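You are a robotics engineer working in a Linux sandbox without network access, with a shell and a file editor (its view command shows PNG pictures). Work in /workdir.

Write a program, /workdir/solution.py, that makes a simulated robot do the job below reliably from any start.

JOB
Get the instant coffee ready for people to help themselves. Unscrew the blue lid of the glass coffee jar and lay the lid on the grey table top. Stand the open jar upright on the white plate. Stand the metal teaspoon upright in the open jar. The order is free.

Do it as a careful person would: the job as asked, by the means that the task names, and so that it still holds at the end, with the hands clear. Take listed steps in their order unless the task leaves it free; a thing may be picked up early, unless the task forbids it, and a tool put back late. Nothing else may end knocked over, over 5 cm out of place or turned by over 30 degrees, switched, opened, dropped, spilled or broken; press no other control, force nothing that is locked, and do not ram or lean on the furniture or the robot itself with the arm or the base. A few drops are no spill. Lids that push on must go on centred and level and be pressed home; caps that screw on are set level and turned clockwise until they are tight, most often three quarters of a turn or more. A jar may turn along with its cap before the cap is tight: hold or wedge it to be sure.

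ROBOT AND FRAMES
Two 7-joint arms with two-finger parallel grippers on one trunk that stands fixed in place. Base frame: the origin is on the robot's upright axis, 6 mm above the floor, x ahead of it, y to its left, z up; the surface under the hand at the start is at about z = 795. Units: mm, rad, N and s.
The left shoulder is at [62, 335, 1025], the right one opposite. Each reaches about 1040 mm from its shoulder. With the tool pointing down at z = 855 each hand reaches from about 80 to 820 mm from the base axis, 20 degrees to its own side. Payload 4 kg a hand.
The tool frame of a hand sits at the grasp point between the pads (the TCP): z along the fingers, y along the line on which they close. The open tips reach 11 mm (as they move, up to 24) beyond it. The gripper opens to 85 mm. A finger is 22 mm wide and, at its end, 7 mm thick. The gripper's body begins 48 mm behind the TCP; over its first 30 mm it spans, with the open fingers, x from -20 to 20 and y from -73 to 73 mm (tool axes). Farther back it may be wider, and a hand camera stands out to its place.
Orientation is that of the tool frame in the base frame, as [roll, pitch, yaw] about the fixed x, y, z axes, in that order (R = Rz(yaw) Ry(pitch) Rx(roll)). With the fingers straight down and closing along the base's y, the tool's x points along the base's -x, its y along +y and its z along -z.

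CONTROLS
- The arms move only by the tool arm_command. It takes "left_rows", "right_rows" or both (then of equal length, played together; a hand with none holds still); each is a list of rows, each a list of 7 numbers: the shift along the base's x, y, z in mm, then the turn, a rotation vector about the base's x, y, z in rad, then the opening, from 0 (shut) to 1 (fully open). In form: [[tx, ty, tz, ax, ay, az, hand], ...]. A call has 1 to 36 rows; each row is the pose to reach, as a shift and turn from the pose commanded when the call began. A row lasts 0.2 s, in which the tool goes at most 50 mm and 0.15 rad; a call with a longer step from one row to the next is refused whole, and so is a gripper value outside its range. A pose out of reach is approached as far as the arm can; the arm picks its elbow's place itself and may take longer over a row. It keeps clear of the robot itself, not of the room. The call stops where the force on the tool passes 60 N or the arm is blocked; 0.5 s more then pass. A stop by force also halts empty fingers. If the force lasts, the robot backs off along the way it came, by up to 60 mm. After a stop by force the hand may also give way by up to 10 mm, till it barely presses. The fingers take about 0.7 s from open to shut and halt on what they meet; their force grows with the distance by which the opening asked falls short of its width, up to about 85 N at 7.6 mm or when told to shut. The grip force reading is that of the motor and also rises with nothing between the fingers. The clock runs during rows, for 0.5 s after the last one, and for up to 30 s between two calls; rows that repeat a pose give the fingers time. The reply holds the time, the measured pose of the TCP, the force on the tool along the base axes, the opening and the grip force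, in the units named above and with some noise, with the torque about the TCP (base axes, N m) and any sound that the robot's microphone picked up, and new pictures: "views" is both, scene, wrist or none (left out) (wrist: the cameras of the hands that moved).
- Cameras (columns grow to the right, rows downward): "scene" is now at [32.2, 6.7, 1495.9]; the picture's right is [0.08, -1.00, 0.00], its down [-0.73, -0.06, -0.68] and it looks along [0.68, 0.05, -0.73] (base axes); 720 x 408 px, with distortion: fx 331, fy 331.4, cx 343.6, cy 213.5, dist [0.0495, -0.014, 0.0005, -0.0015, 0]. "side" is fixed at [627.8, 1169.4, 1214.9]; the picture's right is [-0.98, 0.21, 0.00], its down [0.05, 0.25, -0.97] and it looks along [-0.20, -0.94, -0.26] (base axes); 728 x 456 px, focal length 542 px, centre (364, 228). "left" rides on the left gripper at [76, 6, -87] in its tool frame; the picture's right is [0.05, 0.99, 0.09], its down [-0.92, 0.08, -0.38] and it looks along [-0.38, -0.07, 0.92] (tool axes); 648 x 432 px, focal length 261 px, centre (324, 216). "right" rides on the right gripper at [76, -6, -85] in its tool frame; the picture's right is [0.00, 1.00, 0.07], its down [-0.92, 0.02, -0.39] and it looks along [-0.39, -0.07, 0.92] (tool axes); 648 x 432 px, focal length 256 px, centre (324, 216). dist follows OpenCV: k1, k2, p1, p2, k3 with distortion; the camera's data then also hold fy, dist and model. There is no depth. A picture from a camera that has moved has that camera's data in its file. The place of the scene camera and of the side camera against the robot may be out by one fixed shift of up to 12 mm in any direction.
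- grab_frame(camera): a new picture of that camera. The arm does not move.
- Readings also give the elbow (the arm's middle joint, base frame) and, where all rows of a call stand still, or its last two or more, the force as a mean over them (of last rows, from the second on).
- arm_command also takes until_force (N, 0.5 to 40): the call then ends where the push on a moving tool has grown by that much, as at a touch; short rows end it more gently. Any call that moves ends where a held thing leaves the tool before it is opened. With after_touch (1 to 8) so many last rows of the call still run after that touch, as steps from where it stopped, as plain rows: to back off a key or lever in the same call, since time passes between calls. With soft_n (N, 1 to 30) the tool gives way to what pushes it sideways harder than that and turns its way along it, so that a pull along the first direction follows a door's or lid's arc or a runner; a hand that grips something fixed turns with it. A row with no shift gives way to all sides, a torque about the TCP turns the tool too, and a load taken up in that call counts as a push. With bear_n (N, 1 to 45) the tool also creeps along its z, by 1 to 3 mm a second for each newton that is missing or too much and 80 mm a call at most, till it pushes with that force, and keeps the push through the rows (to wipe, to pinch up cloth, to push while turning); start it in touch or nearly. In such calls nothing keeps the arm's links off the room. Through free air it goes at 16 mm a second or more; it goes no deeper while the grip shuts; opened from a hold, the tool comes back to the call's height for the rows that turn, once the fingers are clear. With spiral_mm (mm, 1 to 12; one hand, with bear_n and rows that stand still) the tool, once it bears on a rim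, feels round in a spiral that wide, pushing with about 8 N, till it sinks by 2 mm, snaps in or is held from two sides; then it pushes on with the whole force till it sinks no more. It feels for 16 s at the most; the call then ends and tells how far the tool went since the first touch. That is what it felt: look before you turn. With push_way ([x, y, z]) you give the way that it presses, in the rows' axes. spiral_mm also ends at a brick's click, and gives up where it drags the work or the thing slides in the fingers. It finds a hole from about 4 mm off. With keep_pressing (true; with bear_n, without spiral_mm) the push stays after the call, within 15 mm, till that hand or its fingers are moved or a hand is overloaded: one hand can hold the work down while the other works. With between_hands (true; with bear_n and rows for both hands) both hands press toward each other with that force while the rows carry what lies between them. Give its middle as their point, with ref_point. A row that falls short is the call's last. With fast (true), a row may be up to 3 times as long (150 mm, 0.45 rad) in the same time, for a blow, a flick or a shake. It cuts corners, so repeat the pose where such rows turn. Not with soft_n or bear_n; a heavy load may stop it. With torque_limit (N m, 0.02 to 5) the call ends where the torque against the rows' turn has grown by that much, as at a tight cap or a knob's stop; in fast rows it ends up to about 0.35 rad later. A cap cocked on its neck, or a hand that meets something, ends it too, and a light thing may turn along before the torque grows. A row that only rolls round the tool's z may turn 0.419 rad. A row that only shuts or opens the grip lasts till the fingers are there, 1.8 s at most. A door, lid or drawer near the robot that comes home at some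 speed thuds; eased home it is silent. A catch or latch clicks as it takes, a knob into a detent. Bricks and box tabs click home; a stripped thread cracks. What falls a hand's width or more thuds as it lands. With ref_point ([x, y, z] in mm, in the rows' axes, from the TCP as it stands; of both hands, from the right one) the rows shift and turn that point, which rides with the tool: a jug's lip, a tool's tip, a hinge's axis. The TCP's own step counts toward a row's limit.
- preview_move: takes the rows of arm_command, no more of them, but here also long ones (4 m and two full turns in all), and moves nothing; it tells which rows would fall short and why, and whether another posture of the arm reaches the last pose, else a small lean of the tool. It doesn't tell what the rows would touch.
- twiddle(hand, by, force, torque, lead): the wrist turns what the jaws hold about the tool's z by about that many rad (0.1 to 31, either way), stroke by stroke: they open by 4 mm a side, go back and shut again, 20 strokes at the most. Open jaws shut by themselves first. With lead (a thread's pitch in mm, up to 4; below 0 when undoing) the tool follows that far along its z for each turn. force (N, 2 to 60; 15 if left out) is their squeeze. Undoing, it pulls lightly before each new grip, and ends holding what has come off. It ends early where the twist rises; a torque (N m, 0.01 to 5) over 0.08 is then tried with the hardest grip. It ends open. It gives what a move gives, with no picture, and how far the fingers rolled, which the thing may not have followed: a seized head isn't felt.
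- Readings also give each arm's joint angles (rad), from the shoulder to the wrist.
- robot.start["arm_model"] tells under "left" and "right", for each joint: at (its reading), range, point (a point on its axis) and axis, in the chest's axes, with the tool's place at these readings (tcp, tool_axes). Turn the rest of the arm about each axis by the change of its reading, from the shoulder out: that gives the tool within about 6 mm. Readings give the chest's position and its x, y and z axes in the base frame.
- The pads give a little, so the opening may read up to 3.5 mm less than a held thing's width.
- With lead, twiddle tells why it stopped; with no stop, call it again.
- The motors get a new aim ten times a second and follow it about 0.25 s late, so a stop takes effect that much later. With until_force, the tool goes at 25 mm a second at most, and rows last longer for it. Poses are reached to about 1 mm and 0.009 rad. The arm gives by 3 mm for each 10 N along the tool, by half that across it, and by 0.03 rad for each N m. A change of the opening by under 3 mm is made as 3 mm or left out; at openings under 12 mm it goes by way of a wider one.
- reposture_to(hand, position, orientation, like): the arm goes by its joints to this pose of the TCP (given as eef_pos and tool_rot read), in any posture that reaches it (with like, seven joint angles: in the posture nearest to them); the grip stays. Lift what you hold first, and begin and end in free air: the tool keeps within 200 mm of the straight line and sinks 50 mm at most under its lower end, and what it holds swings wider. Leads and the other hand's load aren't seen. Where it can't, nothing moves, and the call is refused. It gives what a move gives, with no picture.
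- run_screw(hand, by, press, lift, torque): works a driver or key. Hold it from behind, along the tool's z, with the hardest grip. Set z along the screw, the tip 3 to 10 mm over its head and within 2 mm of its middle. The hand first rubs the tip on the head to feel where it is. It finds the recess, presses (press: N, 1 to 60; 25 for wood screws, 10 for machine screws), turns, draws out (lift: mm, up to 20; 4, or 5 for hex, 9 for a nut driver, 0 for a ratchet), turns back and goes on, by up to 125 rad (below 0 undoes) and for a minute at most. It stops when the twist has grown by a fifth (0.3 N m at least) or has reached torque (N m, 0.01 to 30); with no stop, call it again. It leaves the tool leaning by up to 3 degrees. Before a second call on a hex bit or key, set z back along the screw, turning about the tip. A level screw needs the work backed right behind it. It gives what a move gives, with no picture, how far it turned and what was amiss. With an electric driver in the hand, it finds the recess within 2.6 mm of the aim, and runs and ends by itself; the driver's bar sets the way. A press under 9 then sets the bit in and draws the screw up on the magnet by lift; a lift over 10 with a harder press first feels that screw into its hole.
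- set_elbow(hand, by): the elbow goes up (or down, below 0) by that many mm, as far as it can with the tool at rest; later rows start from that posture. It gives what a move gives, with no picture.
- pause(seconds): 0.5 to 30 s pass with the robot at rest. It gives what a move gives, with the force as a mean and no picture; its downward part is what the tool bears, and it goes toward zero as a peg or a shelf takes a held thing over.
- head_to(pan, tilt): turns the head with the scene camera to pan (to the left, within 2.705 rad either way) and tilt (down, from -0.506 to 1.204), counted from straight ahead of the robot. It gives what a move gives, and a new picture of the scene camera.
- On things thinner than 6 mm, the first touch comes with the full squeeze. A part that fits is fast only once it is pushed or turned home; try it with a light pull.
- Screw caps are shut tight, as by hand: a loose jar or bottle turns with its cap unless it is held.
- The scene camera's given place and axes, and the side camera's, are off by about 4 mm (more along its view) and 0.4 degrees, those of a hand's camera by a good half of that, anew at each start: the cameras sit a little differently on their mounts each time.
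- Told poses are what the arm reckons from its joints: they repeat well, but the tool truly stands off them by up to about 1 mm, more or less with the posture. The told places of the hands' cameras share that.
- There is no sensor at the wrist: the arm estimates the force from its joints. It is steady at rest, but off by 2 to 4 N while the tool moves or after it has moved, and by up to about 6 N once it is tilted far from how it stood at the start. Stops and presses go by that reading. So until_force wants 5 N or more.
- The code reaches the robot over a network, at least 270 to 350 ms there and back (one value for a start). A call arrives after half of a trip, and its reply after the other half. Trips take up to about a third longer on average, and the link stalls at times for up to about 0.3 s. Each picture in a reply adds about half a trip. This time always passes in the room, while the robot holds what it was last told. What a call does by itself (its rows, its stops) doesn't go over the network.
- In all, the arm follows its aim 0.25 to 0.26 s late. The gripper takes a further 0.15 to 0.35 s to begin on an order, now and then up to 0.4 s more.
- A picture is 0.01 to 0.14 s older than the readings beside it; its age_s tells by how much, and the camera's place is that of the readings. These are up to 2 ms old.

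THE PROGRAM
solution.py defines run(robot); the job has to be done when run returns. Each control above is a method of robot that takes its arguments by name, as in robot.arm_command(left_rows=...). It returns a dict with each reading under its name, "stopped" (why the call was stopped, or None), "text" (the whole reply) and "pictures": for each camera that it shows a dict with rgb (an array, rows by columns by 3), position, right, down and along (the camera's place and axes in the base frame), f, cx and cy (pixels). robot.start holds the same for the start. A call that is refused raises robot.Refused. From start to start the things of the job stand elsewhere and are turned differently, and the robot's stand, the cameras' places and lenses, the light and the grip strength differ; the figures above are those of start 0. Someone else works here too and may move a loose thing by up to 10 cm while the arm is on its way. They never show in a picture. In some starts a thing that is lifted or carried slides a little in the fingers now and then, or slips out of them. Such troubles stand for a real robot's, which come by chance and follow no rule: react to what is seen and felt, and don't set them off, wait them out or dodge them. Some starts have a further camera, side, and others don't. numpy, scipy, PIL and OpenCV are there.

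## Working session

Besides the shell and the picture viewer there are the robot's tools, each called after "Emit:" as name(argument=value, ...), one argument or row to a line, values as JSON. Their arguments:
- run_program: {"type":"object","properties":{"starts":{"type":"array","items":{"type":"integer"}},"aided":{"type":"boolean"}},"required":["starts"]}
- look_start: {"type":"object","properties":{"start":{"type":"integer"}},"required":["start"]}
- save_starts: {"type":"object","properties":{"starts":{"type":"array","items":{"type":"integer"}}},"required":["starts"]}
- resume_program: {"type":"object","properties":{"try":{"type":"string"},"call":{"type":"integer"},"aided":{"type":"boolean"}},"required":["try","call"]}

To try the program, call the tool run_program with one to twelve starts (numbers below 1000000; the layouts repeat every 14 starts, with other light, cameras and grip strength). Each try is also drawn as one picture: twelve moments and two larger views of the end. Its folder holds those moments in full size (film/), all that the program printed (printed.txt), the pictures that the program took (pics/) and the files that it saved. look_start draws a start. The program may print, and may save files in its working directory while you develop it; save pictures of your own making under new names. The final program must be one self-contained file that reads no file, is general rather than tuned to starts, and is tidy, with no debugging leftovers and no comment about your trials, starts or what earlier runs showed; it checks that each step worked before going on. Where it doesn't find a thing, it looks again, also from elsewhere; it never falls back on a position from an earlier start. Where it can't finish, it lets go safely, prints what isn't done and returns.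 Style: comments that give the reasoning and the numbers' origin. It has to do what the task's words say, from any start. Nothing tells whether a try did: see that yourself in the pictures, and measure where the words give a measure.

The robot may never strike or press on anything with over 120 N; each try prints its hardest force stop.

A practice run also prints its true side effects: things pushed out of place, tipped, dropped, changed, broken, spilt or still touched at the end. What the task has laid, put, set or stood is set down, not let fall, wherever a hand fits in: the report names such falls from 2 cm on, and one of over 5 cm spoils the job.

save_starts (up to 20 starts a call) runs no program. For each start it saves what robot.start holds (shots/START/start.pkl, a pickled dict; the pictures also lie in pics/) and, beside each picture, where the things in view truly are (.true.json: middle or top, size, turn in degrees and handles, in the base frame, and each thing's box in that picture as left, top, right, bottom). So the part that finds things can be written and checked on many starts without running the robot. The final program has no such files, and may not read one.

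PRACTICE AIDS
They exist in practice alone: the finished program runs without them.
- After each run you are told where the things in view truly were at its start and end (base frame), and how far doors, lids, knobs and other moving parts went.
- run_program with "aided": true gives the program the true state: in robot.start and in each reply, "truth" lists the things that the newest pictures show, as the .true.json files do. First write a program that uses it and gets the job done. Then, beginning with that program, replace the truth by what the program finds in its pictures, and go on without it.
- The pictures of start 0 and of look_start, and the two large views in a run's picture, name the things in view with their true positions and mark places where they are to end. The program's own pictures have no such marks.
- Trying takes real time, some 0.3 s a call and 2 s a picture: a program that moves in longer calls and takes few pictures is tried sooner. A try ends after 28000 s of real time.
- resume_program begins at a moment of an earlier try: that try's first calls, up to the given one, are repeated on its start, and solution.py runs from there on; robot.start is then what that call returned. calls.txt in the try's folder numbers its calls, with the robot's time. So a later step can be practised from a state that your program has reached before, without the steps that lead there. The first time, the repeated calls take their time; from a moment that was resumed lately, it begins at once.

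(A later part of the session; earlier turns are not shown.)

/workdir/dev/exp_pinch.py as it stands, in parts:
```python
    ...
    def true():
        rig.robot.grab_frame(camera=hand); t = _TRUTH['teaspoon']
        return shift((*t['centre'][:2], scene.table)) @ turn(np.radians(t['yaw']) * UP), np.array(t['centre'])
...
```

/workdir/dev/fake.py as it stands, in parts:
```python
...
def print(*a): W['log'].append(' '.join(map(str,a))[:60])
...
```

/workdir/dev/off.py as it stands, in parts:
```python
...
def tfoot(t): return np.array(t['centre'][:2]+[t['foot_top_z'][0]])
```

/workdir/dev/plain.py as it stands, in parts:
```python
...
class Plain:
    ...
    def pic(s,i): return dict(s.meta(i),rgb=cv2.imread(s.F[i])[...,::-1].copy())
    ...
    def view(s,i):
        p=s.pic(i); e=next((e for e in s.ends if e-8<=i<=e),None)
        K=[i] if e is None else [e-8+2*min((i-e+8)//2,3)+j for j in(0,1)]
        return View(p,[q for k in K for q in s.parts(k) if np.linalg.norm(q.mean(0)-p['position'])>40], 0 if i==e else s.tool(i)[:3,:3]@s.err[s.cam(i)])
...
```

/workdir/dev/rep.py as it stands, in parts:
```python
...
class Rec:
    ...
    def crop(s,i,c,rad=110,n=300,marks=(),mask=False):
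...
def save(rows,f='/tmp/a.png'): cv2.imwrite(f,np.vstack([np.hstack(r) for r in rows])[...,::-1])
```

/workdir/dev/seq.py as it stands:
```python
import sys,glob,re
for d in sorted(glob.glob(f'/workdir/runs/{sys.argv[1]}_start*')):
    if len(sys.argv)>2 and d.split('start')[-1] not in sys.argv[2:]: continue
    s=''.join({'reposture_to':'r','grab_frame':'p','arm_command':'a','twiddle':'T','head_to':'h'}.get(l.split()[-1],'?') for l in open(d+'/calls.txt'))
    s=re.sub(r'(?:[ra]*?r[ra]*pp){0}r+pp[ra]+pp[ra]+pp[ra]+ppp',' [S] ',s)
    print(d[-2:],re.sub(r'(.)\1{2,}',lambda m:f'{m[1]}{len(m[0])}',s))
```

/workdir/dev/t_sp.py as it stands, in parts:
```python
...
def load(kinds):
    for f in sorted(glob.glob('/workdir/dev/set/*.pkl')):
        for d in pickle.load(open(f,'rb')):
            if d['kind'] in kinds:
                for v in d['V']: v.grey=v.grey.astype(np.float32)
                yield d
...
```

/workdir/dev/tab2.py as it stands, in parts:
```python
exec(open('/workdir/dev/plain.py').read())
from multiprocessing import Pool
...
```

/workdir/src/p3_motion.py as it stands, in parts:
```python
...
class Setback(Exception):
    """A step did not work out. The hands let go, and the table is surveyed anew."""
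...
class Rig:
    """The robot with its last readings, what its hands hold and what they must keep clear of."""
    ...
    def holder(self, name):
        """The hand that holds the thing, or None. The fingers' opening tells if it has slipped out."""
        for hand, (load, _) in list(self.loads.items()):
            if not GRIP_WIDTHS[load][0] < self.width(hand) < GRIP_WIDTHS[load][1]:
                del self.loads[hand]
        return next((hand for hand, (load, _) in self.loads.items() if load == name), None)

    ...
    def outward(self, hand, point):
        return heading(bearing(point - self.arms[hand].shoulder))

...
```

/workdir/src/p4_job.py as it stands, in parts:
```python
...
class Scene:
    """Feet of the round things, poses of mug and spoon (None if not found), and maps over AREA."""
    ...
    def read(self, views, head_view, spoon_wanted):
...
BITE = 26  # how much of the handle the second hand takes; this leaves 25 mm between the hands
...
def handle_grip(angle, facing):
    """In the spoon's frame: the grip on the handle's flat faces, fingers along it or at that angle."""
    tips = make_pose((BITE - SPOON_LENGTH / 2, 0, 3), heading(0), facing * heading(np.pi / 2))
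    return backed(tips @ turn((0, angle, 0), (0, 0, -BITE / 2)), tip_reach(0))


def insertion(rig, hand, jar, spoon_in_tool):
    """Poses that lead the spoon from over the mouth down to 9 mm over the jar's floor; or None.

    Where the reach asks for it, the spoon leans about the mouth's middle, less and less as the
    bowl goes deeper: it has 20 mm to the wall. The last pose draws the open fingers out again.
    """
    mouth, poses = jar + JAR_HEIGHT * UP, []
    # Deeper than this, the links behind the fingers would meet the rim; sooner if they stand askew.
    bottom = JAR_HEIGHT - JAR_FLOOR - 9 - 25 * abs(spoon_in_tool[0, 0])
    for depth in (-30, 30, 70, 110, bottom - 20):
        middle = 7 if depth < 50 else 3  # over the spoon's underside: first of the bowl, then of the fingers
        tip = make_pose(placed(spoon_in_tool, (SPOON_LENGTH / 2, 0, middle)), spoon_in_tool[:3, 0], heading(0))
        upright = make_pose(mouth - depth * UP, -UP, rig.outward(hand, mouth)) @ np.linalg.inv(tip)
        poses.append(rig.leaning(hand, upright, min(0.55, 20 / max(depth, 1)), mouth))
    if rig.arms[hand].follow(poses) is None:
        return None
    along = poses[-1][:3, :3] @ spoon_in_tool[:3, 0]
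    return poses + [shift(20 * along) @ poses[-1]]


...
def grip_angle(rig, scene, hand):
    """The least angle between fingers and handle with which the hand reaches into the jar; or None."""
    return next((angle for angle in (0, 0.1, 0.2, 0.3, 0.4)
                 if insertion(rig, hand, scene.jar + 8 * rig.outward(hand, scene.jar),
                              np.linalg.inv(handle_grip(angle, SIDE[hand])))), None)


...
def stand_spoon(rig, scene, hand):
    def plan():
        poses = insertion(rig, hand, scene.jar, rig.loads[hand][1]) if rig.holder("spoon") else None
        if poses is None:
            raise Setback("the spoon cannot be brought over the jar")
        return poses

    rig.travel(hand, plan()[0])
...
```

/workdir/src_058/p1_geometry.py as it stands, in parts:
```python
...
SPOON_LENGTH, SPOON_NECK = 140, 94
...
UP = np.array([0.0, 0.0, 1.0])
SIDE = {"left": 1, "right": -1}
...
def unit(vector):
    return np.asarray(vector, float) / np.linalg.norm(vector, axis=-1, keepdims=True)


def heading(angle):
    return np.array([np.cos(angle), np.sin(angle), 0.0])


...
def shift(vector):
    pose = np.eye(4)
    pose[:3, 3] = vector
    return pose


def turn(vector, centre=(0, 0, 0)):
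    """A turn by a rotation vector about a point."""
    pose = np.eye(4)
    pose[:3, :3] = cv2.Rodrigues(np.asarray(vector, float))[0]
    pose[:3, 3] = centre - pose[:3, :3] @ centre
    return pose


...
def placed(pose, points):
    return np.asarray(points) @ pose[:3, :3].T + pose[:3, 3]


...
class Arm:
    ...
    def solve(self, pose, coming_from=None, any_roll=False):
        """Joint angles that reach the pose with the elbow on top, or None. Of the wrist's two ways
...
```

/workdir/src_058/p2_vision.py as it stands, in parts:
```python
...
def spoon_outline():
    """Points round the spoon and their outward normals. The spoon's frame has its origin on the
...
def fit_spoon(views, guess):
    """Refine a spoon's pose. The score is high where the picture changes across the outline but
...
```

Emit:
run_program(
  starts=[107,118,119,120,121,122,123,124,125,126,127,128],
)

```text
start 107: the program ran to its end; ended at 379 s after 133 calls; force stops 0; side effects: none; picture: runs/058_start107/film.png
truly, at the start (base frame, mm): coffee jar middle [632.0, -65.0, 872.0], turned -165.0 degrees; sorting table top top [454.0, -9.0, 790.0], turned -91.0 degrees; side plate middle [646.0, 331.0, 800.0], turned -25.0 degrees; teaspoon middle [601.0, -222.0, 797.0], turned 165.0 degrees; requisition form middle [336.0, 123.0, 790.0], its own corners [[206.0, 242.0, 790.0], [188.0, 27.0, 790.0], [466.0, 4.0, 790.0], [484.0, 219.0, 790.0]], 100% lying open; lid middle [632.0, -65.0, 944.0], turned -85.0 degrees; circular middle [340.0, 393.0, 790.0], its own corners [[196.0, 496.0, 790.0], [204.0, 280.0, 790.0], [483.0, 290.0, 790.0], [475.0, 506.0, 790.0]], 100% lying open; original contract middle [405.0, -151.0, 792.0], turned -97.0 degrees
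truly, at the end (base frame, mm): coffee jar middle [644.0, 331.0, 878.0], turned -143.0 degrees; sorting table top top [454.0, -9.0, 790.0], turned -91.0 degrees; side plate middle [646.0, 331.0, 800.0], turned -25.0 degrees; teaspoon middle [643.0, 323.0, 882.0], turned -35.0 degrees; blank paper block middle [378.0, -471.0, 805.0], turned -89.0 degrees; mug middle [665.0, -424.0, 838.0], turned -136.0 degrees; lid middle [590.0, -321.0, 803.0], turned -36.0 degrees; circular middle [340.0, 393.0, 790.0], its own corners [[196.0, 496.0, 790.0], [204.0, 280.0, 790.0], [483.0, 290.0, 790.0], [475.0, 506.0, 790.0]], 100% lying open
Done: the lid lies on the table, and the jar stands on the plate with the spoon in it.

start 118: the program ran to its end; ended at 390 s after 139 calls; force stops 0; side effects: none; picture: runs/058_start118/film.png
truly, at the start (base frame, mm): coffee jar middle [743.0, -47.0, 889.0], turned -55.0 degrees; sorting table top top [529.0, 14.0, 808.0], turned -93.0 degrees; side plate middle [748.0, 311.0, 817.0], turned -140.0 degrees; teaspoon middle [665.0, -260.0, 815.0], turned -125.0 degrees; original contract middle [405.0, -110.0, 809.0], turned -94.0 degrees; requisition form middle [415.0, 150.0, 808.0], its own corners [[290.0, 274.0, 808.0], [264.0, 59.0, 808.0], [541.0, 26.0, 808.0], [567.0, 241.0, 808.0]], 100% lying open; blank paper block middle [386.0, -443.0, 822.0], turned -93.0 degrees
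truly, at the end (base frame, mm): coffee jar middle [751.0, 311.0, 895.0], turned -31.0 degrees; sorting table top top [529.0, 14.0, 808.0], turned -93.0 degrees; side plate middle [748.0, 311.0, 817.0], turned -140.0 degrees; teaspoon middle [747.0, 301.0, 901.0], turned -59.0 degrees; mug middle [657.0, -447.0, 855.0], turned -36.0 degrees; blank paper block middle [386.0, -443.0, 822.0], turned -93.0 degrees; circular middle [429.0, 420.0, 808.0], its own corners [[289.0, 527.0, 808.0], [290.0, 311.0, 808.0], [569.0, 312.0, 808.0], [568.0, 528.0, 808.0]], 100% lying open
Done: the lid lies on the table, and the jar stands on the plate with the spoon in it.

start 119: the program ran to its end; ended at 377 s after 131 calls; force stops 0; side effects: none; picture: runs/058_start119/film.png
truly, at the start (base frame, mm): coffee jar middle [638.0, -32.0, 882.0], turned -80.0 degrees; sorting table top top [543.0, -26.0, 800.0], turned -89.0 degrees; side plate middle [746.0, 177.0, 810.0], turned 36.0 degrees; teaspoon middle [661.0, -301.0, 807.0], turned 8.0 degrees; lid middle [638.0, -32.0, 954.0], turned -39.0 degrees; original contract middle [427.0, -230.0, 802.0], turned -87.0 degrees; requisition form middle [421.0, 102.0, 800.0], its own corners [[288.0, 217.0, 800.0], [276.0, 2.0, 800.0], [555.0, -13.0, 800.0], [566.0, 203.0, 800.0]], 100% lying open; blank paper block middle [426.0, -491.0, 815.0], turned -98.0 degrees; circular middle [417.0, 372.0, 800.0], its own corners [[270.0, 470.0, 800.0], [285.0, 255.0, 800.0], [563.0, 274.0, 800.0], [548.0, 490.0, 800.0]], 100% lying open
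truly, at the end (base frame, mm): coffee jar middle [747.0, 173.0, 888.0], turned -54.0 degrees; sorting table top top [543.0, -26.0, 800.0], turned -89.0 degrees; side plate middle [746.0, 177.0, 810.0], turned 36.0 degrees; teaspoon middle [743.0, 168.0, 891.0], turned -29.0 degrees; blank paper block middle [426.0, -491.0, 815.0], turned -98.0 degrees; circular middle [417.0, 372.0, 800.0], its own corners [[270.0, 470.0, 800.0], [285.0, 255.0, 800.0], [563.0, 274.0, 800.0], [548.0, 490.0, 800.0]], 100% lying open; mug middle [712.0, -493.0, 848.0], turned -148.0 degrees
Done: the lid lies on the table, and the jar stands on the plate with the spoon in it.

start 120: the program ran to its end; ended at 820 s after 327 calls; force stops 0; side effects: letter was pushed out of place; picture: runs/058_start120/film.png
truly, at the start (base frame, mm): coffee jar middle [757.0, -219.0, 872.0], turned -164.0 degrees; sorting table top top [496.0, -26.0, 790.0], turned -94.0 degrees; side plate middle [691.0, -9.0, 800.0], turned -67.0 degrees; teaspoon middle [599.0, -363.0, 797.0], turned 166.0 degrees; requisition form middle [384.0, 111.0, 791.0], its own corners [[260.0, 237.0, 791.0], [231.0, 23.0, 791.0], [508.0, -14.0, 791.0], [536.0, 200.0, 791.0]], 100% lying open; blank paper block middle [342.0, -459.0, 805.0], turned -90.0 degrees; original contract middle [365.0, -164.0, 792.0], turned -91.0 degrees
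truly, at the end (base frame, mm): coffee jar middle [679.0, -6.0, 878.0], turned -145.0 degrees; sorting table top top [496.0, -26.0, 790.0], turned -94.0 degrees; side plate middle [691.0, -9.0, 800.0], turned -67.0 degrees; teaspoon middle [669.0, -7.0, 891.0], turned 56.0 degrees; mug middle [637.0, -476.0, 838.0], turned -144.0 degrees; blank paper block middle [342.0, -459.0, 805.0], turned -90.0 degrees
Setback: stopped (right hand): the held thing left the tool; the commanded pose is now the measured one
Setback: the spoon cannot be brought over the jar
Setback: stopped (left hand): the held thing left the tool; the commanded pose is now the measured one
Setback: the jar is not where it was
Setback: the spoon did not go down into the jar
Setback: the spoon did not go down into the jar
Done: the lid lies on the table, and the jar stands on the plate with the spoon in it.

start 121: the program ran to its end; ended at 379 s after 134 calls; force stops 0; side effects: none; picture: runs/058_start121/film.png
truly, at the start (base frame, mm): coffee jar middle [632.0, -65.0, 872.0], turned -165.0 degrees; sorting table top top [454.0, -9.0, 790.0], turned -91.0 degrees; side plate middle [646.0, 331.0, 800.0], turned -25.0 degrees; teaspoon middle [601.0, -222.0, 797.0], turned 165.0 degrees; lid middle [632.0, -65.0, 944.0], turned -85.0 degrees; requisition form middle [336.0, 123.0, 790.0], its own corners [[206.0, 242.0, 790.0], [188.0, 27.0, 790.0], [466.0, 4.0, 790.0], [484.0, 219.0, 790.0]], 100% lying open; original contract middle [405.0, -151.0, 792.0], turned -97.0 degrees; blank paper block middle [378.0, -471.0, 805.0], turned -89.0 degrees
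truly, at the end (base frame, mm): coffee jar middle [648.0, 330.0, 878.0], turned -140.0 degrees; sorting table top top [454.0, -9.0, 790.0], turned -91.0 degrees; side plate middle [646.0, 331.0, 800.0], turned -25.0 degrees; teaspoon middle [648.0, 321.0, 882.0], turned -81.0 degrees; blank paper block middle [378.0, -471.0, 805.0], turned -89.0 degrees; mug middle [665.0, -424.0, 838.0], turned -136.0 degrees; lid middle [585.0, -314.0, 803.0], turned -40.0 degrees; circular middle [340.0, 393.0, 790.0], its own corners [[196.0, 496.0, 790.0], [204.0, 280.0, 790.0], [483.0, 291.0, 790.0], [475.0, 506.0, 790.0]], 100% lying open
Done: the lid lies on the table, and the jar stands on the plate with the spoon in it.

start 122: the program ran to its end; ended at 374 s after 139 calls; force stops 0; side effects: none; picture: runs/058_start122/film.png
truly, at the start (base frame, mm): coffee jar middle [724.0, -105.0, 881.0], turned 75.0 degrees; sorting table top top [621.0, -125.0, 800.0], turned -85.0 degrees; side plate middle [751.0, 166.0, 809.0], turned 43.0 degrees; teaspoon middle [849.0, -149.0, 807.0], turned -95.0 degrees; requisition form middle [490.0, -7.0, 800.0], its own corners [[348.0, 98.0, 800.0], [353.0, -118.0, 800.0], [632.0, -111.0, 800.0], [627.0, 104.0, 800.0]], 100% lying open; circular middle [465.0, 262.0, 800.0], its own corners [[312.0, 349.0, 800.0], [343.0, 135.0, 800.0], [619.0, 175.0, 800.0], [588.0, 389.0, 800.0]], 100% lying open; lid middle [724.0, -105.0, 953.0], turned 75.0 degrees; original contract middle [608.0, -311.0, 801.0], turned -90.0 degrees
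truly, at the end (base frame, mm): coffee jar middle [751.0, 168.0, 887.0], turned 57.0 degrees; sorting table top top [621.0, -125.0, 800.0], turned -85.0 degrees; side plate middle [751.0, 166.0, 809.0], turned 43.0 degrees; teaspoon middle [753.0, 163.0, 890.0], turned -119.0 degrees; blank paper block middle [594.0, -572.0, 814.0], turned -94.0 degrees; lid middle [656.0, 323.0, 812.0], turned 39.0 degrees; original contract middle [608.0, -311.0, 801.0], turned -90.0 degrees; circular middle [465.0, 262.0, 800.0], its own corners [[312.0, 349.0, 800.0], [343.0, 135.0, 800.0], [619.0, 175.0, 800.0], [588.0, 389.0, 800.0]], 100% lying open
Done: the lid lies on the table, and the jar stands on the plate with the spoon in it.

start 123: the program ran to its end; ended at 380 s after 141 calls; force stops 0; side effects: none; picture: runs/058_start123/film.png
truly, at the start (base frame, mm): coffee jar middle [713.0, 47.0, 878.0], turned -147.0 degrees; sorting table top top [492.0, 92.0, 796.0], turned -85.0 degrees; side plate middle [627.0, 460.0, 806.0], turned -12.0 degrees; teaspoon middle [762.0, -126.0, 803.0], turned -53.0 degrees; requisition form middle [361.0, 210.0, 797.0], its own corners [[219.0, 315.0, 797.0], [224.0, 99.0, 797.0], [503.0, 106.0, 797.0], [498.0, 322.0, 797.0]], 100% lying open; blank paper block middle [515.0, -310.0, 811.0], turned -78.0 degrees; original contract middle [494.0, -38.0, 798.0], turned -79.0 degrees; lid middle [713.0, 47.0, 950.0], turned -128.0 degrees; circular middle [335.0, 479.0, 797.0], its own corners [[182.0, 566.0, 797.0], [213.0, 352.0, 797.0], [489.0, 393.0, 797.0], [458.0, 606.0, 797.0]], 100% lying open
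truly, at the end (base frame, mm): coffee jar middle [627.0, 449.0, 884.0], turned -120.0 degrees; sorting table top top [492.0, 92.0, 796.0], turned -85.0 degrees; side plate middle [627.0, 460.0, 806.0], turned -12.0 degrees; teaspoon middle [626.0, 441.0, 889.0], turned -33.0 degrees; blank paper block middle [515.0, -310.0, 811.0], turned -78.0 degrees; circular middle [335.0, 479.0, 797.0], its own corners [[182.0, 566.0, 797.0], [213.0, 352.0, 797.0], [489.0, 393.0, 797.0], [458.0, 606.0, 797.0]], 100% lying open
Done: the lid lies on the table, and the jar stands on the plate with the spoon in it.

start 124: the program ran to its end; ended at 399 s after 137 calls; force stops 0; side effects: none; picture: runs/058_start124/film.png
truly, at the start (base frame, mm): coffee jar middle [724.0, -82.0, 877.0], turned -116.0 degrees; sorting table top top [610.0, -96.0, 796.0], turned -97.0 degrees; side plate middle [804.0, 267.0, 806.0], turned 74.0 degrees; teaspoon middle [770.0, -281.0, 803.0], turned 128.0 degrees; original contract middle [508.0, -266.0, 798.0], turned -118.0 degrees; lid middle [724.0, -82.0, 950.0], turned -72.0 degrees; requisition form middle [507.0, 47.0, 796.0], its own corners [[391.0, 180.0, 796.0], [349.0, -32.0, 796.0], [623.0, -85.0, 796.0], [665.0, 127.0, 796.0]], 100% lying open
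truly, at the end (base frame, mm): coffee jar middle [807.0, 268.0, 883.0], turned -89.0 degrees; sorting table top top [610.0, -96.0, 796.0], turned -97.0 degrees; side plate middle [804.0, 267.0, 806.0], turned 74.0 degrees; teaspoon middle [810.0, 265.0, 887.0], turned -25.0 degrees; blank paper block middle [418.0, -545.0, 811.0], turned -98.0 degrees; circular middle [540.0, 315.0, 796.0], its own corners [[408.0, 433.0, 796.0], [393.0, 217.0, 796.0], [672.0, 198.0, 796.0], [687.0, 413.0, 796.0]], 100% lying open; original contract middle [508.0, -266.0, 798.0], turned -118.0 degrees; mug middle [713.0, -593.0, 843.0], turned -46.0 degrees
Done: the lid lies on the table, and the jar stands on the plate with the spoon in it.

start 125: the program ran to its end; ended at 401 s after 142 calls; force stops 0; side effects: none; picture: runs/058_start125/film.png
truly, at the start (base frame, mm): coffee jar middle [684.0, -80.0, 883.0], turned -60.0 degrees; sorting table top top [513.0, 0.0, 801.0], turned -94.0 degrees; side plate middle [717.0, 375.0, 811.0], turned 169.0 degrees; teaspoon middle [603.0, -205.0, 808.0], turned 82.0 degrees; requisition form middle [404.0, 139.0, 802.0], its own corners [[282.0, 266.0, 802.0], [250.0, 53.0, 802.0], [526.0, 12.0, 802.0], [558.0, 225.0, 802.0]], 100% lying open; lid middle [684.0, -80.0, 955.0], turned -46.0 degrees; original contract middle [422.0, -108.0, 803.0], turned -95.0 degrees; circular middle [425.0, 408.0, 802.0], its own corners [[288.0, 520.0, 802.0], [283.0, 304.0, 802.0], [562.0, 297.0, 802.0], [567.0, 512.0, 802.0]], 100% lying open; blank paper block middle [380.0, -446.0, 816.0], turned -101.0 degrees
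truly, at the end (base frame, mm): coffee jar middle [720.0, 376.0, 889.0], turned -34.0 degrees; sorting table top top [513.0, 0.0, 801.0], turned -94.0 degrees; side plate middle [717.0, 375.0, 811.0], turned 169.0 degrees; teaspoon middle [718.0, 374.0, 889.0], turned -69.0 degrees; blank paper block middle [380.0, -446.0, 816.0], turned -101.0 degrees; circular middle [425.0, 408.0, 802.0], its own corners [[288.0, 520.0, 802.0], [283.0, 304.0, 802.0], [562.0, 297.0, 802.0], [567.0, 512.0, 802.0]], 100% lying open; mug middle [717.0, -366.0, 849.0], turned -90.0 degrees
Done: the lid lies on the table, and the jar stands on the plate with the spoon in it.

start 126: the program ran to its end; ended at 549 s after 202 calls; force stops 0; side effects: none; picture: runs/058_start126/film.png
truly, at the start (base frame, mm): coffee jar middle [738.0, 64.0, 876.0], turned -178.0 degrees; sorting table top top [524.0, 60.0, 795.0], turned -85.0 degrees; side plate middle [694.0, 361.0, 804.0], turned 163.0 degrees; teaspoon middle [661.0, -61.0, 802.0], turned 92.0 degrees; requisition form middle [394.0, 180.0, 795.0], its own corners [[253.0, 287.0, 795.0], [255.0, 71.0, 795.0], [534.0, 74.0, 795.0], [532.0, 290.0, 795.0]], 100% lying open; lid middle [738.0, 64.0, 948.0], turned -178.0 degrees; original contract middle [461.0, -126.0, 796.0], turned -76.0 degrees; circular middle [372.0, 449.0, 795.0], its own corners [[220.0, 538.0, 795.0], [248.0, 324.0, 795.0], [525.0, 361.0, 795.0], [496.0, 575.0, 795.0]], 100% lying open
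truly, at the end (base frame, mm): coffee jar middle [700.0, 358.0, 882.0], turned -147.0 degrees; sorting table top top [524.0, 60.0, 795.0], turned -85.0 degrees; side plate middle [694.0, 361.0, 804.0], turned 163.0 degrees; teaspoon middle [706.0, 356.0, 888.0], turned -94.0 degrees; blank paper block middle [422.0, -409.0, 809.0], turned -89.0 degrees; circular middle [372.0, 449.0, 795.0], its own corners [[220.0, 538.0, 795.0], [248.0, 324.0, 795.0], [525.0, 361.0, 795.0], [496.0, 575.0, 795.0]], 100% lying open; mug middle [681.0, -306.0, 842.0], turned -92.0 degrees
Setback: the jar is not where it was
Setback: stopped in row 5 (right hand): the held thing left the tool; the commanded pose is now the measured one
Done: the lid lies on the table, and the jar stands on the plate with the spoon in it.

start 127: the program ran to its end; ended at 390 s after 138 calls; force stops 0; side effects: none; picture: runs/058_start127/film.png
truly, at the start (base frame, mm): coffee jar middle [573.0, 147.0, 885.0], turned -58.0 degrees; sorting table top top [462.0, -41.0, 803.0], turned -89.0 degrees; side plate middle [636.0, 339.0, 813.0], turned 102.0 degrees; teaspoon middle [623.0, -104.0, 810.0], turned -3.0 degrees; lid middle [572.0, 147.0, 957.0], turned -58.0 degrees; circular middle [337.0, 358.0, 803.0], its own corners [[191.0, 456.0, 803.0], [205.0, 241.0, 803.0], [483.0, 259.0, 803.0], [470.0, 474.0, 803.0]], 100% lying open; original contract middle [393.0, -192.0, 805.0], turned -87.0 degrees; requisition form middle [340.0, 88.0, 803.0], its own corners [[207.0, 203.0, 803.0], [195.0, -12.0, 804.0], [473.0, -28.0, 803.0], [486.0, 187.0, 803.0]], 100% lying open
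truly, at the end (base frame, mm): coffee jar middle [639.0, 336.0, 891.0], turned -41.0 degrees; sorting table top top [462.0, -41.0, 803.0], turned -89.0 degrees; side plate middle [636.0, 339.0, 813.0], turned 102.0 degrees; teaspoon middle [638.0, 329.0, 897.0], turned -173.0 degrees; blank paper block middle [366.0, -436.0, 818.0], turned -84.0 degrees; mug middle [715.0, -423.0, 851.0], turned -64.0 degrees; circular middle [337.0, 358.0, 803.0], its own corners [[191.0, 456.0, 803.0], [205.0, 241.0, 803.0], [483.0, 259.0, 803.0], [470.0, 474.0, 803.0]], 100% lying open
Done: the lid lies on the table, and the jar stands on the plate with the spoon in it.

start 128: the program ran to its end; ended at 465 s after 167 calls; force stops 0; side effects: none; picture: runs/058_start128/film.png
truly, at the start (base frame, mm): coffee jar middle [643.0, 52.0, 889.0], turned -67.0 degrees; sorting table top top [502.0, -31.0, 808.0], turned -96.0 degrees; side plate middle [709.0, 257.0, 818.0], turned 179.0 degrees; teaspoon middle [728.0, -281.0, 815.0], turned 107.0 degrees; original contract middle [384.0, -181.0, 810.0], turned -106.0 degrees; lid middle [643.0, 52.0, 961.0], turned -67.0 degrees; requisition form middle [397.0, 111.0, 808.0], its own corners [[279.0, 242.0, 808.0], [241.0, 30.0, 808.0], [515.0, -20.0, 808.0], [554.0, 193.0, 808.0]], 100% lying open; blank paper block middle [335.0, -474.0, 823.0], turned -101.0 degrees
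truly, at the end (base frame, mm): coffee jar middle [708.0, 257.0, 896.0], turned -50.0 degrees; sorting table top top [502.0, -31.0, 808.0], turned -96.0 degrees; side plate middle [709.0, 257.0, 818.0], turned 179.0 degrees; teaspoon middle [711.0, 250.0, 900.0], turned -119.0 degrees; mug middle [643.0, -465.0, 855.0], turned -37.0 degrees; circular middle [426.0, 380.0, 808.0], its own corners [[293.0, 495.0, 808.0], [281.0, 280.0, 808.0], [560.0, 264.0, 808.0], [572.0, 480.0, 808.0]], 100% lying open; blank paper block middle [335.0, -474.0, 823.0], turned -101.0 degrees
Setback: stopped (right hand): the held thing left the tool; the commanded pose is now the measured one
Done: the lid lies on the table, and the jar stands on the plate with the spoon in it.
```

View /workdir/runs/058_start120/film.png

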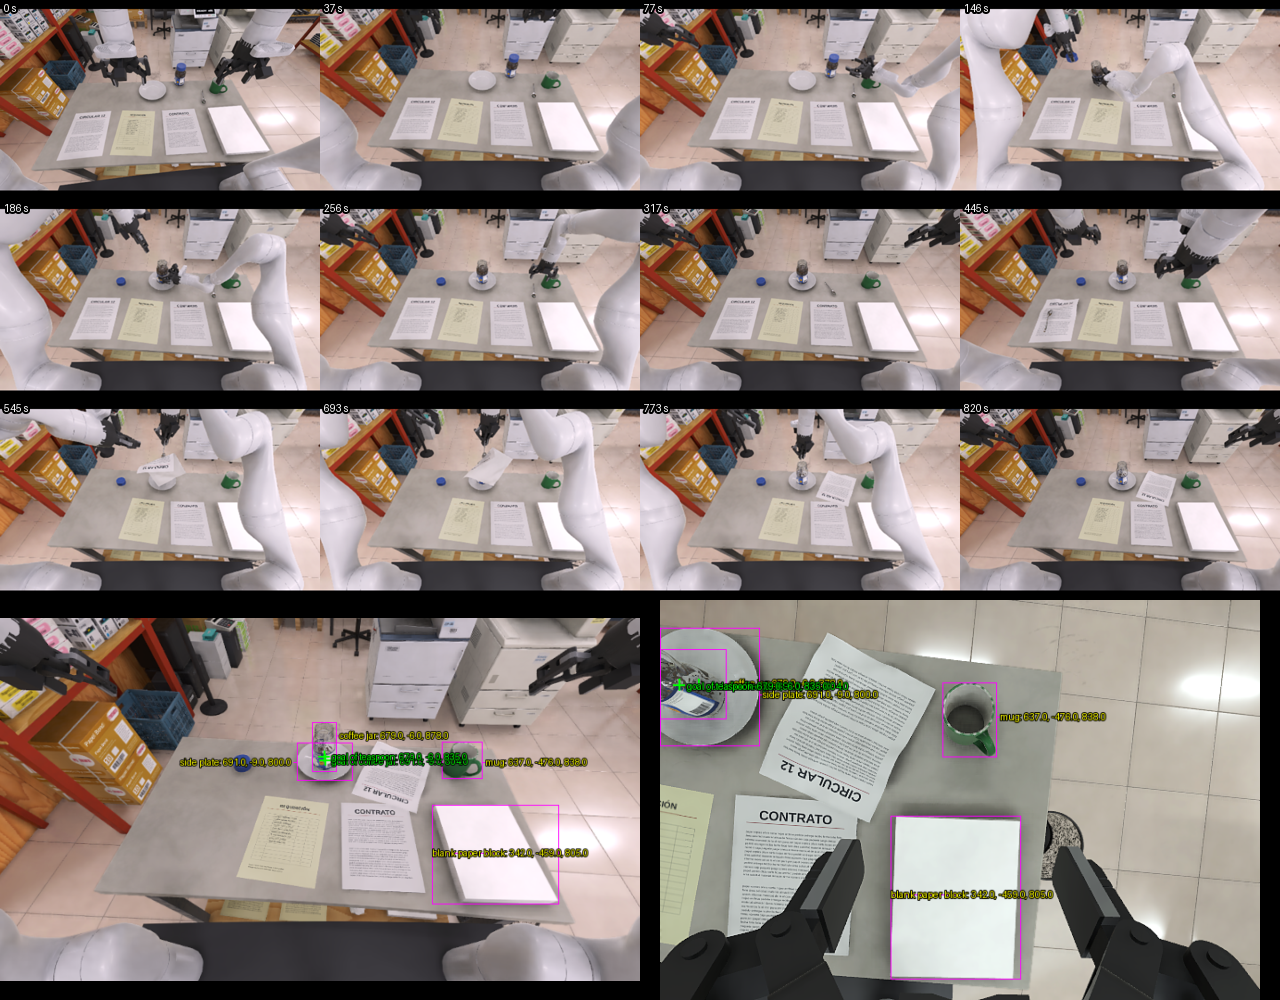

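```bash
cd /workdir && python dev/seq.py 058 120; ls runs/058_start120/film; cat > /tmp/r.py <<'E'
exec(open('/workdir/dev/plain.py').read())
P=Plain('058_start120')
I=[i for i in sorted(P.close+P.ends) if i>=P.ends[1]]
ims=[]
for i in I:
    o=cv2.resize(P.pic(i)['rgb'],(360,230),interpolation=cv2.INTER_AREA); cv2.putText(o,f'{i} '+os.path.basename(P.F[i])[:-4],(2,12),0,.45,(255,0,0)); ims.append(o)
ims+=[ims[0]*0]*(-len(ims)%4)
save([ims[i:i+4] for i in range(0,len(ims),4)])
E
python /tmp/r.py
```

```text
20 h [S] r4papa5rpaaTa3ra7raarpa8 [S] rpara6rara [S] rpara6rara5r4pprar3pprrpprrpprara [S] rpara8ra6r4prprppra [S] rrprprppaapa3 [S] rrprprppaapa3 [S] rrprprppaapa6rra [S] 
00_0s.png
01_37s.png
02_77s.png
03_146s.png
04_186s.png
05_256s.png
06_317s.png
07_445s.png
08_545s.png
09_693s.png
10_773s.png
11_820s.png
```

View /tmp/a.png

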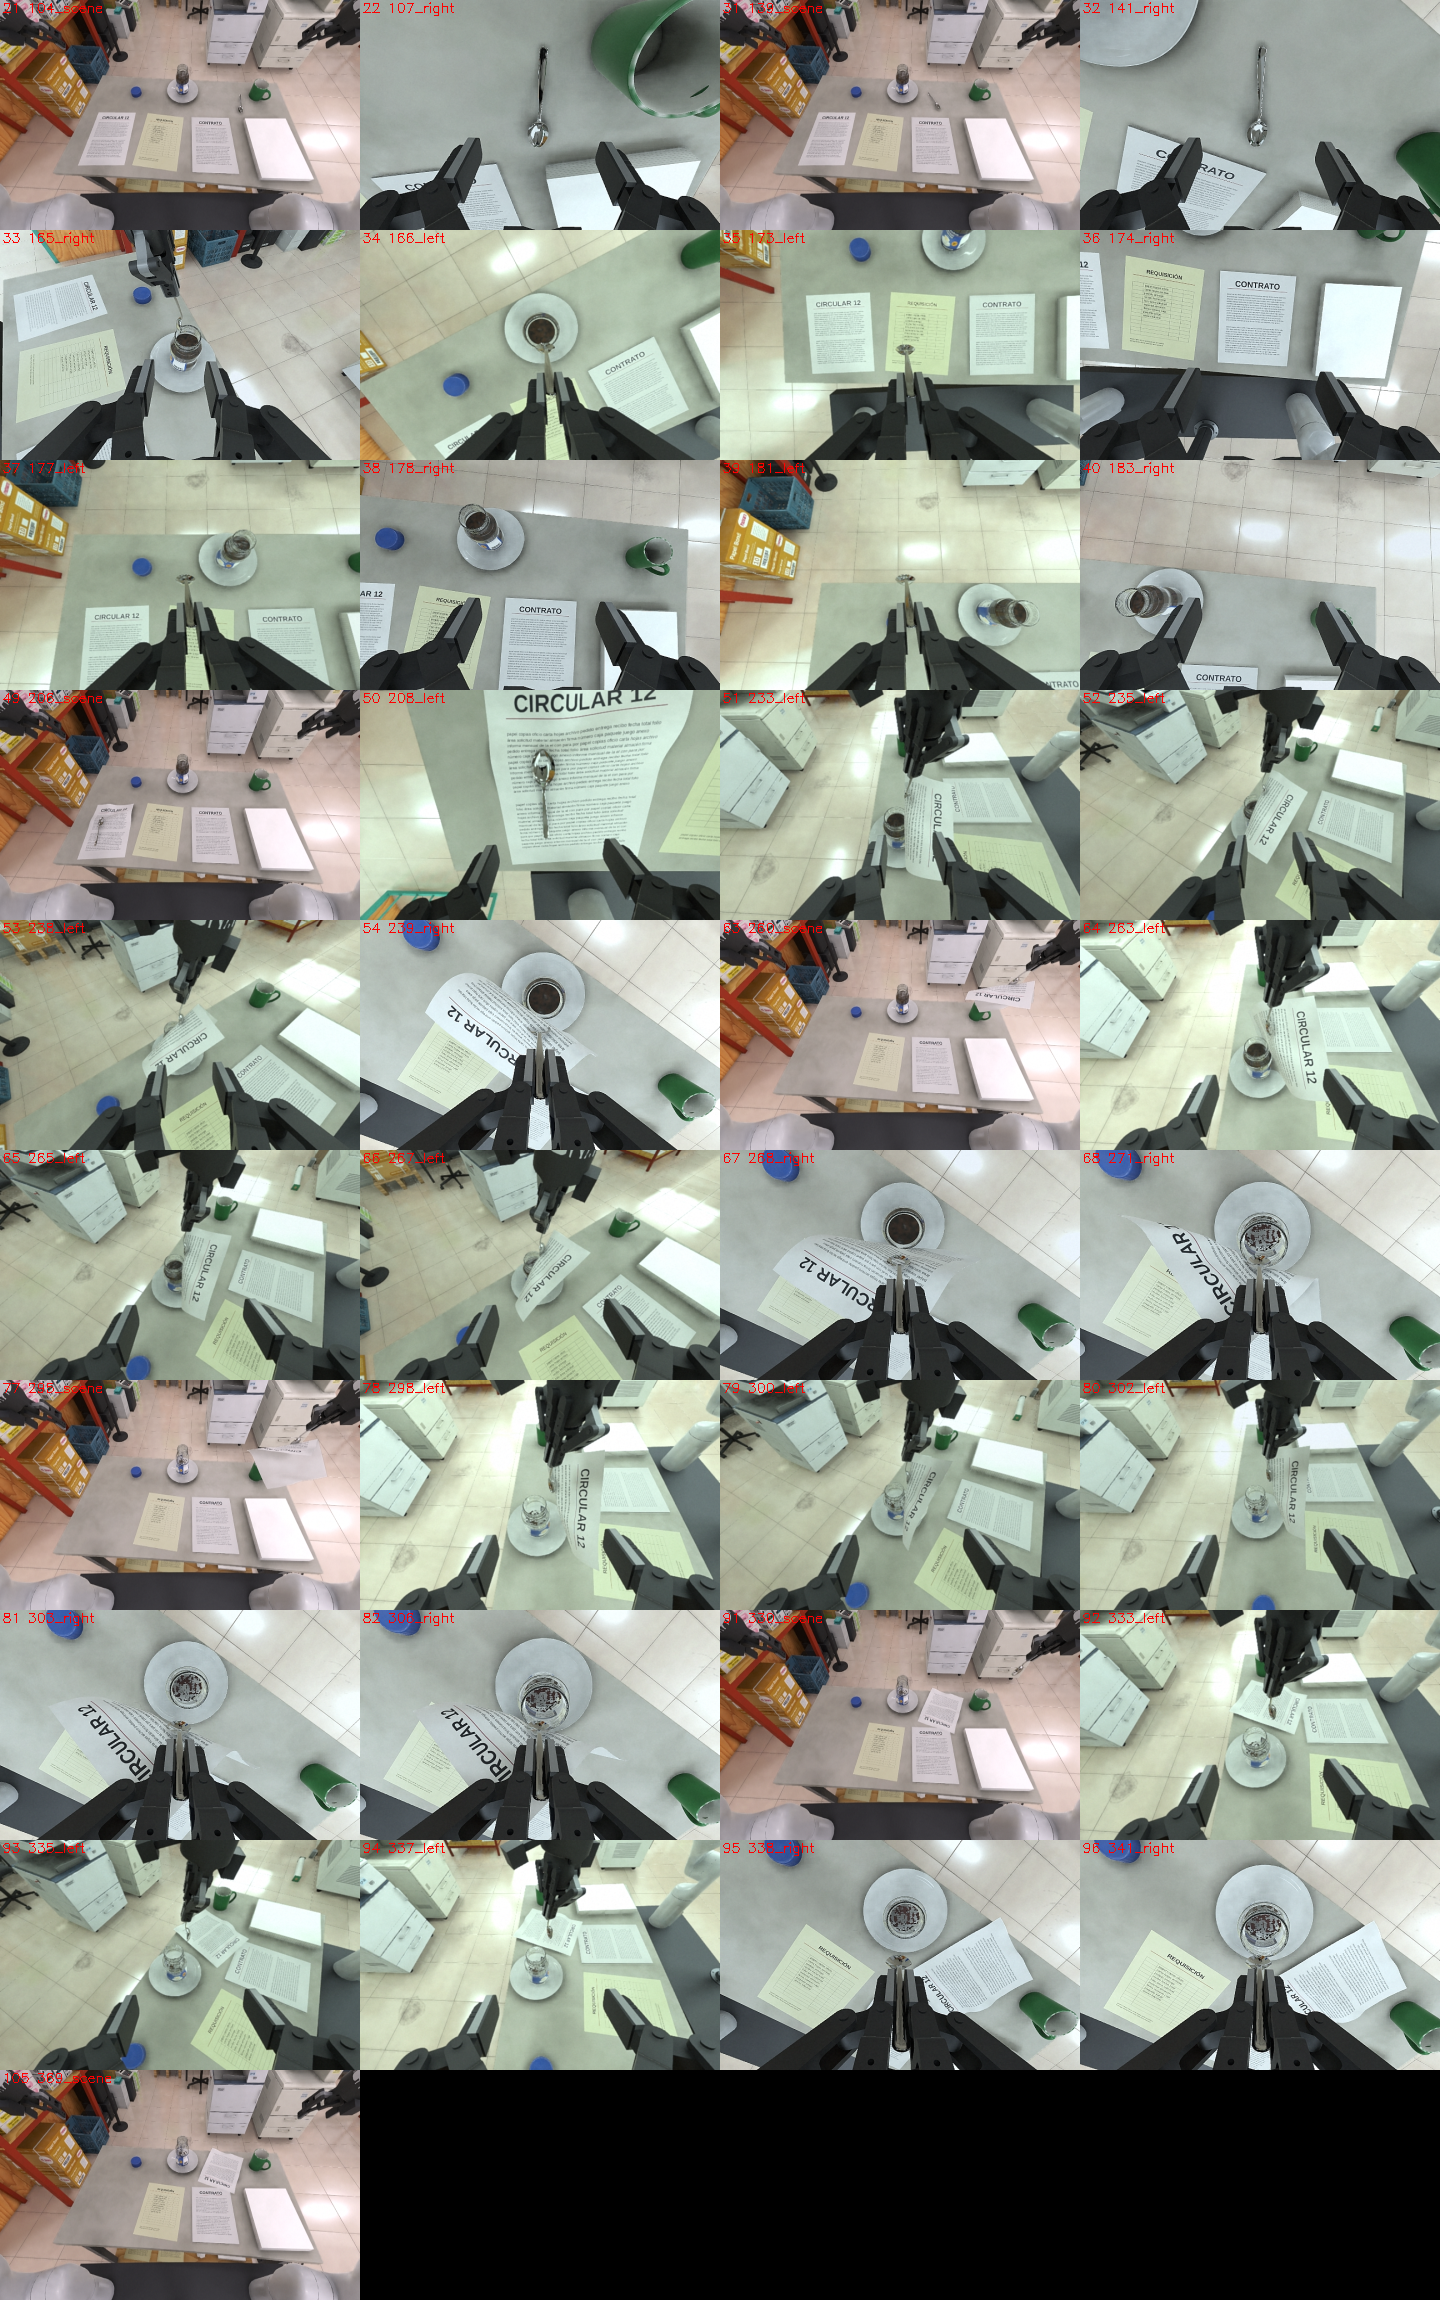

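```bash
cd /workdir && sed -n '/^def watch/,/^def /p' src/p4_job.py; cat > /tmp/r.py <<'E'
exec(open('/workdir/dev/plain.py').read())
P=Plain('058_start120')
class RB: start=pickle.load(open('/workdir/shots/106/start.pkl','rb'))
rig=Rig(RB); sc=Scene(rig); sc.jar=np.array([693,-6,795.])
tool=P.tool(34); ang=grip_angle(rig,sc,'left'); print('angle',ang,tool,P.tool(33))
sit=np.linalg.inv(handle_grip(ang,1)); spoon=tool@sit
pivot=np.array([(BITE-SPOON_LENGTH)/2,0,0]); v=P.view(33)
print('view dir in spoon frame',spoon[:3,:3].T@unit(v.origin-spoon[:3,3]),np.linalg.norm(v.origin-spoon[:3,3]))
row=[]
for swing in np.arange(-0.6,0.61,0.15):
    p,s=fit_spoon([v],spoon@turn(swing*UP,pivot))
    slide=(placed(np.linalg.solve(p,spoon),pivot)-pivot)*heading(0); L=np.linalg.solve(tool,p@shift(slide))
    print('%.2f %.3f'%(swing,s),insertion(rig,'left',sc.jar,L) is not None)
    row.append((s,p))
p=max(row,key=lambda r:r[0])[1]
save([[P.crop(33,spoon[:3,3],rad=110,n=500,marks=[(placed(spoon,spoon_outline()[0]),(0,255,0)),(placed(p,spoon_outline()[0]),(255,0,0))]),P.crop(34,spoon[:3,3],rad=70,n=500,marks=[(placed(spoon,spoon_outline()[0]),(0,255,0)),(placed(p,spoon_outline()[0]),(255,0,0))])]])
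E
python /tmp/r.py
```

```text
def watch(rig, hand, point, side, slopes, distances, see):
    """Look down at a point with a free hand, from about that side, and from up to three places."""
    poses = []
    for slope, distance, aside in itertools.product(slopes, distances, (0, -0.45, 0.45, -0.9, 0.9)):
        back = heading(side + SIDE[hand] * aside) * np.cos(slope) + UP * np.sin(slope)
        poses.append(make_pose(point + distance * back, -back, UP))
    clear = (pose for pose in poses if rig.feasible(hand, [pose], FULL_OPENING, 70, ())
             and rig.arm_gap(hand, [rig.arms[hand].solve(pose)]) > 80)
    for pose in itertools.islice(clear, 3):
        rig.travel(hand, pose)
        seen = see(rig.look(hand))
        if seen is not None:
            return seen
    return None


def carry_jar(rig, scene, hand, goal):
angle 0 [[   0.9   -0.5    0.2  658.7]
 [  -0.5   -0.9   -0.1   11.9]
 [   0.3    0.    -1.  1120.2]
 [   0.     0.     0.     1. ]] [[   0.3    0.9    0.4  598.5]
 [   0.5   -0.5    0.7 -137.8]
 [   0.8    0.    -0.6 1168.8]
 [   0.     0.     0.     1. ]]
view dir in spoon frame [-0.8  0.2  0.6] 294.77571332853995
-0.60 0.018 True
-0.45 0.030 True
-0.30 0.023 True
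-0.15 0.049 True
0.00 0.096 True
0.15 0.050 False
0.30 0.045 False
0.45 0.017 False
0.60 0.016 False
```

View /tmp/a.png

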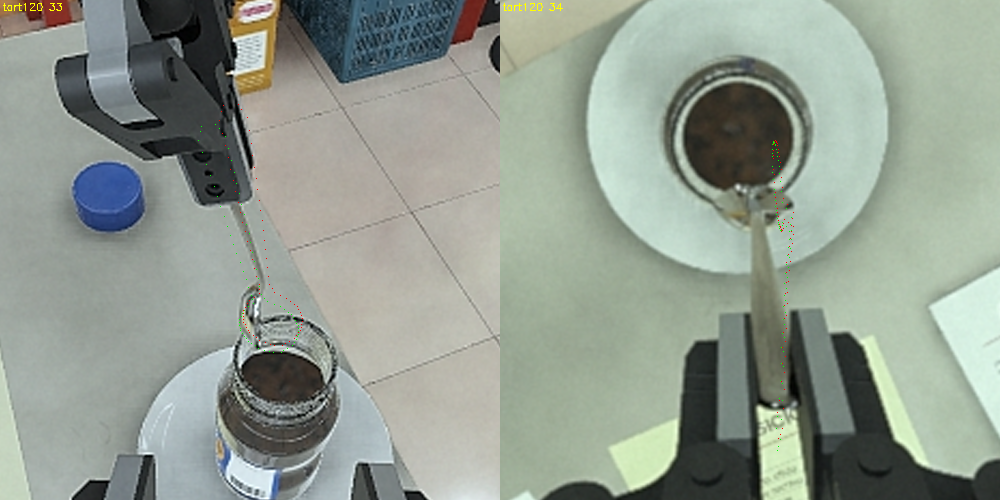

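```bash
cd /workdir && python - <<'E'
def rep(f,a,b):
    s=open(f).read(); assert s.count(a)==1,(f,a); open(f,'w').write(s.replace(a,b))
f='src/p4_job.py'
rep(f,'def insertion(rig, hand, jar, spoon_in_tool):','def insertion(rig, hand, jar, spoon_in_tool, play=20):')
rep(f,'bowl goes deeper: it has 20 mm to the wall. The last pose draws the open fingers out again.','bowl goes deeper: it has 20 mm of play to the wall. The last step runs along the spoon.')
rep(f,'min(0.55, 20 / max(depth, 1))','min(0.55, play / max(depth, 1))')
rep(f,'''    """The least angle between fingers and handle with which the hand reaches into the jar; or None."""
    return next((angle for angle in (0, 0.1, 0.2, 0.3, 0.4)
                 if insertion(rig, hand, scene.jar + 8 * rig.outward(hand, scene.jar),''','''    """The least angle between fingers and handle with which the hand reaches into the jar; or None.
    If possible, 25 mm of reach stay in reserve for a spoon that swings between the pads."""
    return next((angle for reserve in (25, 8) for angle in np.arange(0, 0.41, 0.05)
                 if insertion(rig, hand, scene.jar + reserve * rig.outward(hand, scene.jar),''')
rep(f,'''        poses = insertion(rig, hand, scene.jar, rig.loads[hand][1]) if rig.holder("spoon") else None
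        if poses is None:
            raise Setback("the spoon cannot be brought over the jar")
        return poses
''','''        for play in (20, 25, 30):  # past 20 the bowl brushes the wall, which swings it back a little
            poses = rig.holder("spoon") and insertion(rig, hand, scene.jar, rig.loads[hand][1], play)
            if poses:
                return poses
        raise Setback("the spoon cannot be brought over the jar")
''')
E
cat > /tmp/r.py <<'E'
exec(open('/workdir/dev/plain.py').read())
for s in range(93,107):
    T={}
    for f in glob.glob(f'/workdir/shots/{s}/pics/*.true.json'):
        for t in json.load(open(f))['things']: T[t['name']]=t
    class RB: start=pickle.load(open(f'/workdir/shots/{s}/start.pkl','rb'))
    rig=Rig(RB); sc=Scene(rig); sc.jar=tfoot(T['side plate'])+6*UP; o=[]
    for h in SIDE:
        old=next((a for a in (0,.1,.2,.3,.4) if insertion(rig,h,sc.jar+8*rig.outward(h,sc.jar),np.linalg.inv(handle_grip(a,SIDE[h])))),None)
        need=[next((round(float(a),2) for a in np.arange(-.5,.6,.01) if insertion(rig,h,sc.jar,np.linalg.inv(handle_grip(a,SIDE[h])),p)),None) for p in (20,30)]
        n=grip_angle(rig,sc,h); o.append((h,old,n if n is None else round(float(n),2),need))
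    print(s%14,sc.jar,o)
E
python /tmp/r.py
```

```text
9 [646. 331. 796.] [('left', 0, 0.0, [-0.38, -0.48]), ('right', None, None, [0.48, 0.38])]
10 [751. 166. 805.] [('left', 0, 0.05, [-0.03, -0.11]), ('right', None, None, [0.38, 0.29])]
11 [627. 460. 802.] [('left', 0, 0.0, [-0.38, -0.48]), ('right', None, None, [None, None])]
12 [804. 267. 802.] [('left', 0.1, 0.15, [0.07, -0.01]), ('right', None, None, [None, None])]
13 [717. 375. 807.] [('left', 0, 0.0, [-0.19, -0.26]), ('right', None, None, [None, None])]
0 [694. 361. 800.] [('left', 0, 0.0, [-0.27, -0.36]), ('right', None, None, [None, 0.56])]
1 [636. 339. 809.] [('left', 0, 0.0, [-0.39, -0.48]), ('right', None, None, [0.49, 0.39])]
2 [709. 257. 814.] [('left', 0, 0.0, [-0.2, -0.29]), ('right', None, None, [0.47, 0.37])]
3 [ 325. -136.  807.] [('left', 0, 0.0, [-0.47, -0.5]), ('right', 0, 0.0, [-0.5, -0.5])]
4 [663. 181. 814.] [('left', 0, 0.0, [-0.28, -0.37]), ('right', 0.3, 0.3, [0.21, 0.14])]
5 [ 430. -225.  805.] [('left', 0, 0.0, [-0.16, -0.24]), ('right', 0, 0.0, [-0.5, -0.5])]
6 [748. 311. 813.] [('left', 0, 0.0, [-0.09, -0.16]), ('right', None, None, [None, 0.58])]
7 [746. 177. 806.] [('left', 0, 0.05, [-0.06, -0.13]), ('right', None, None, [0.39, 0.29])]
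8 [691.  -9. 796.] [('left', 0, 0.05, [-0.03, -0.1]), ('right', 0, 0.05, [-0.05, -0.13])]
```

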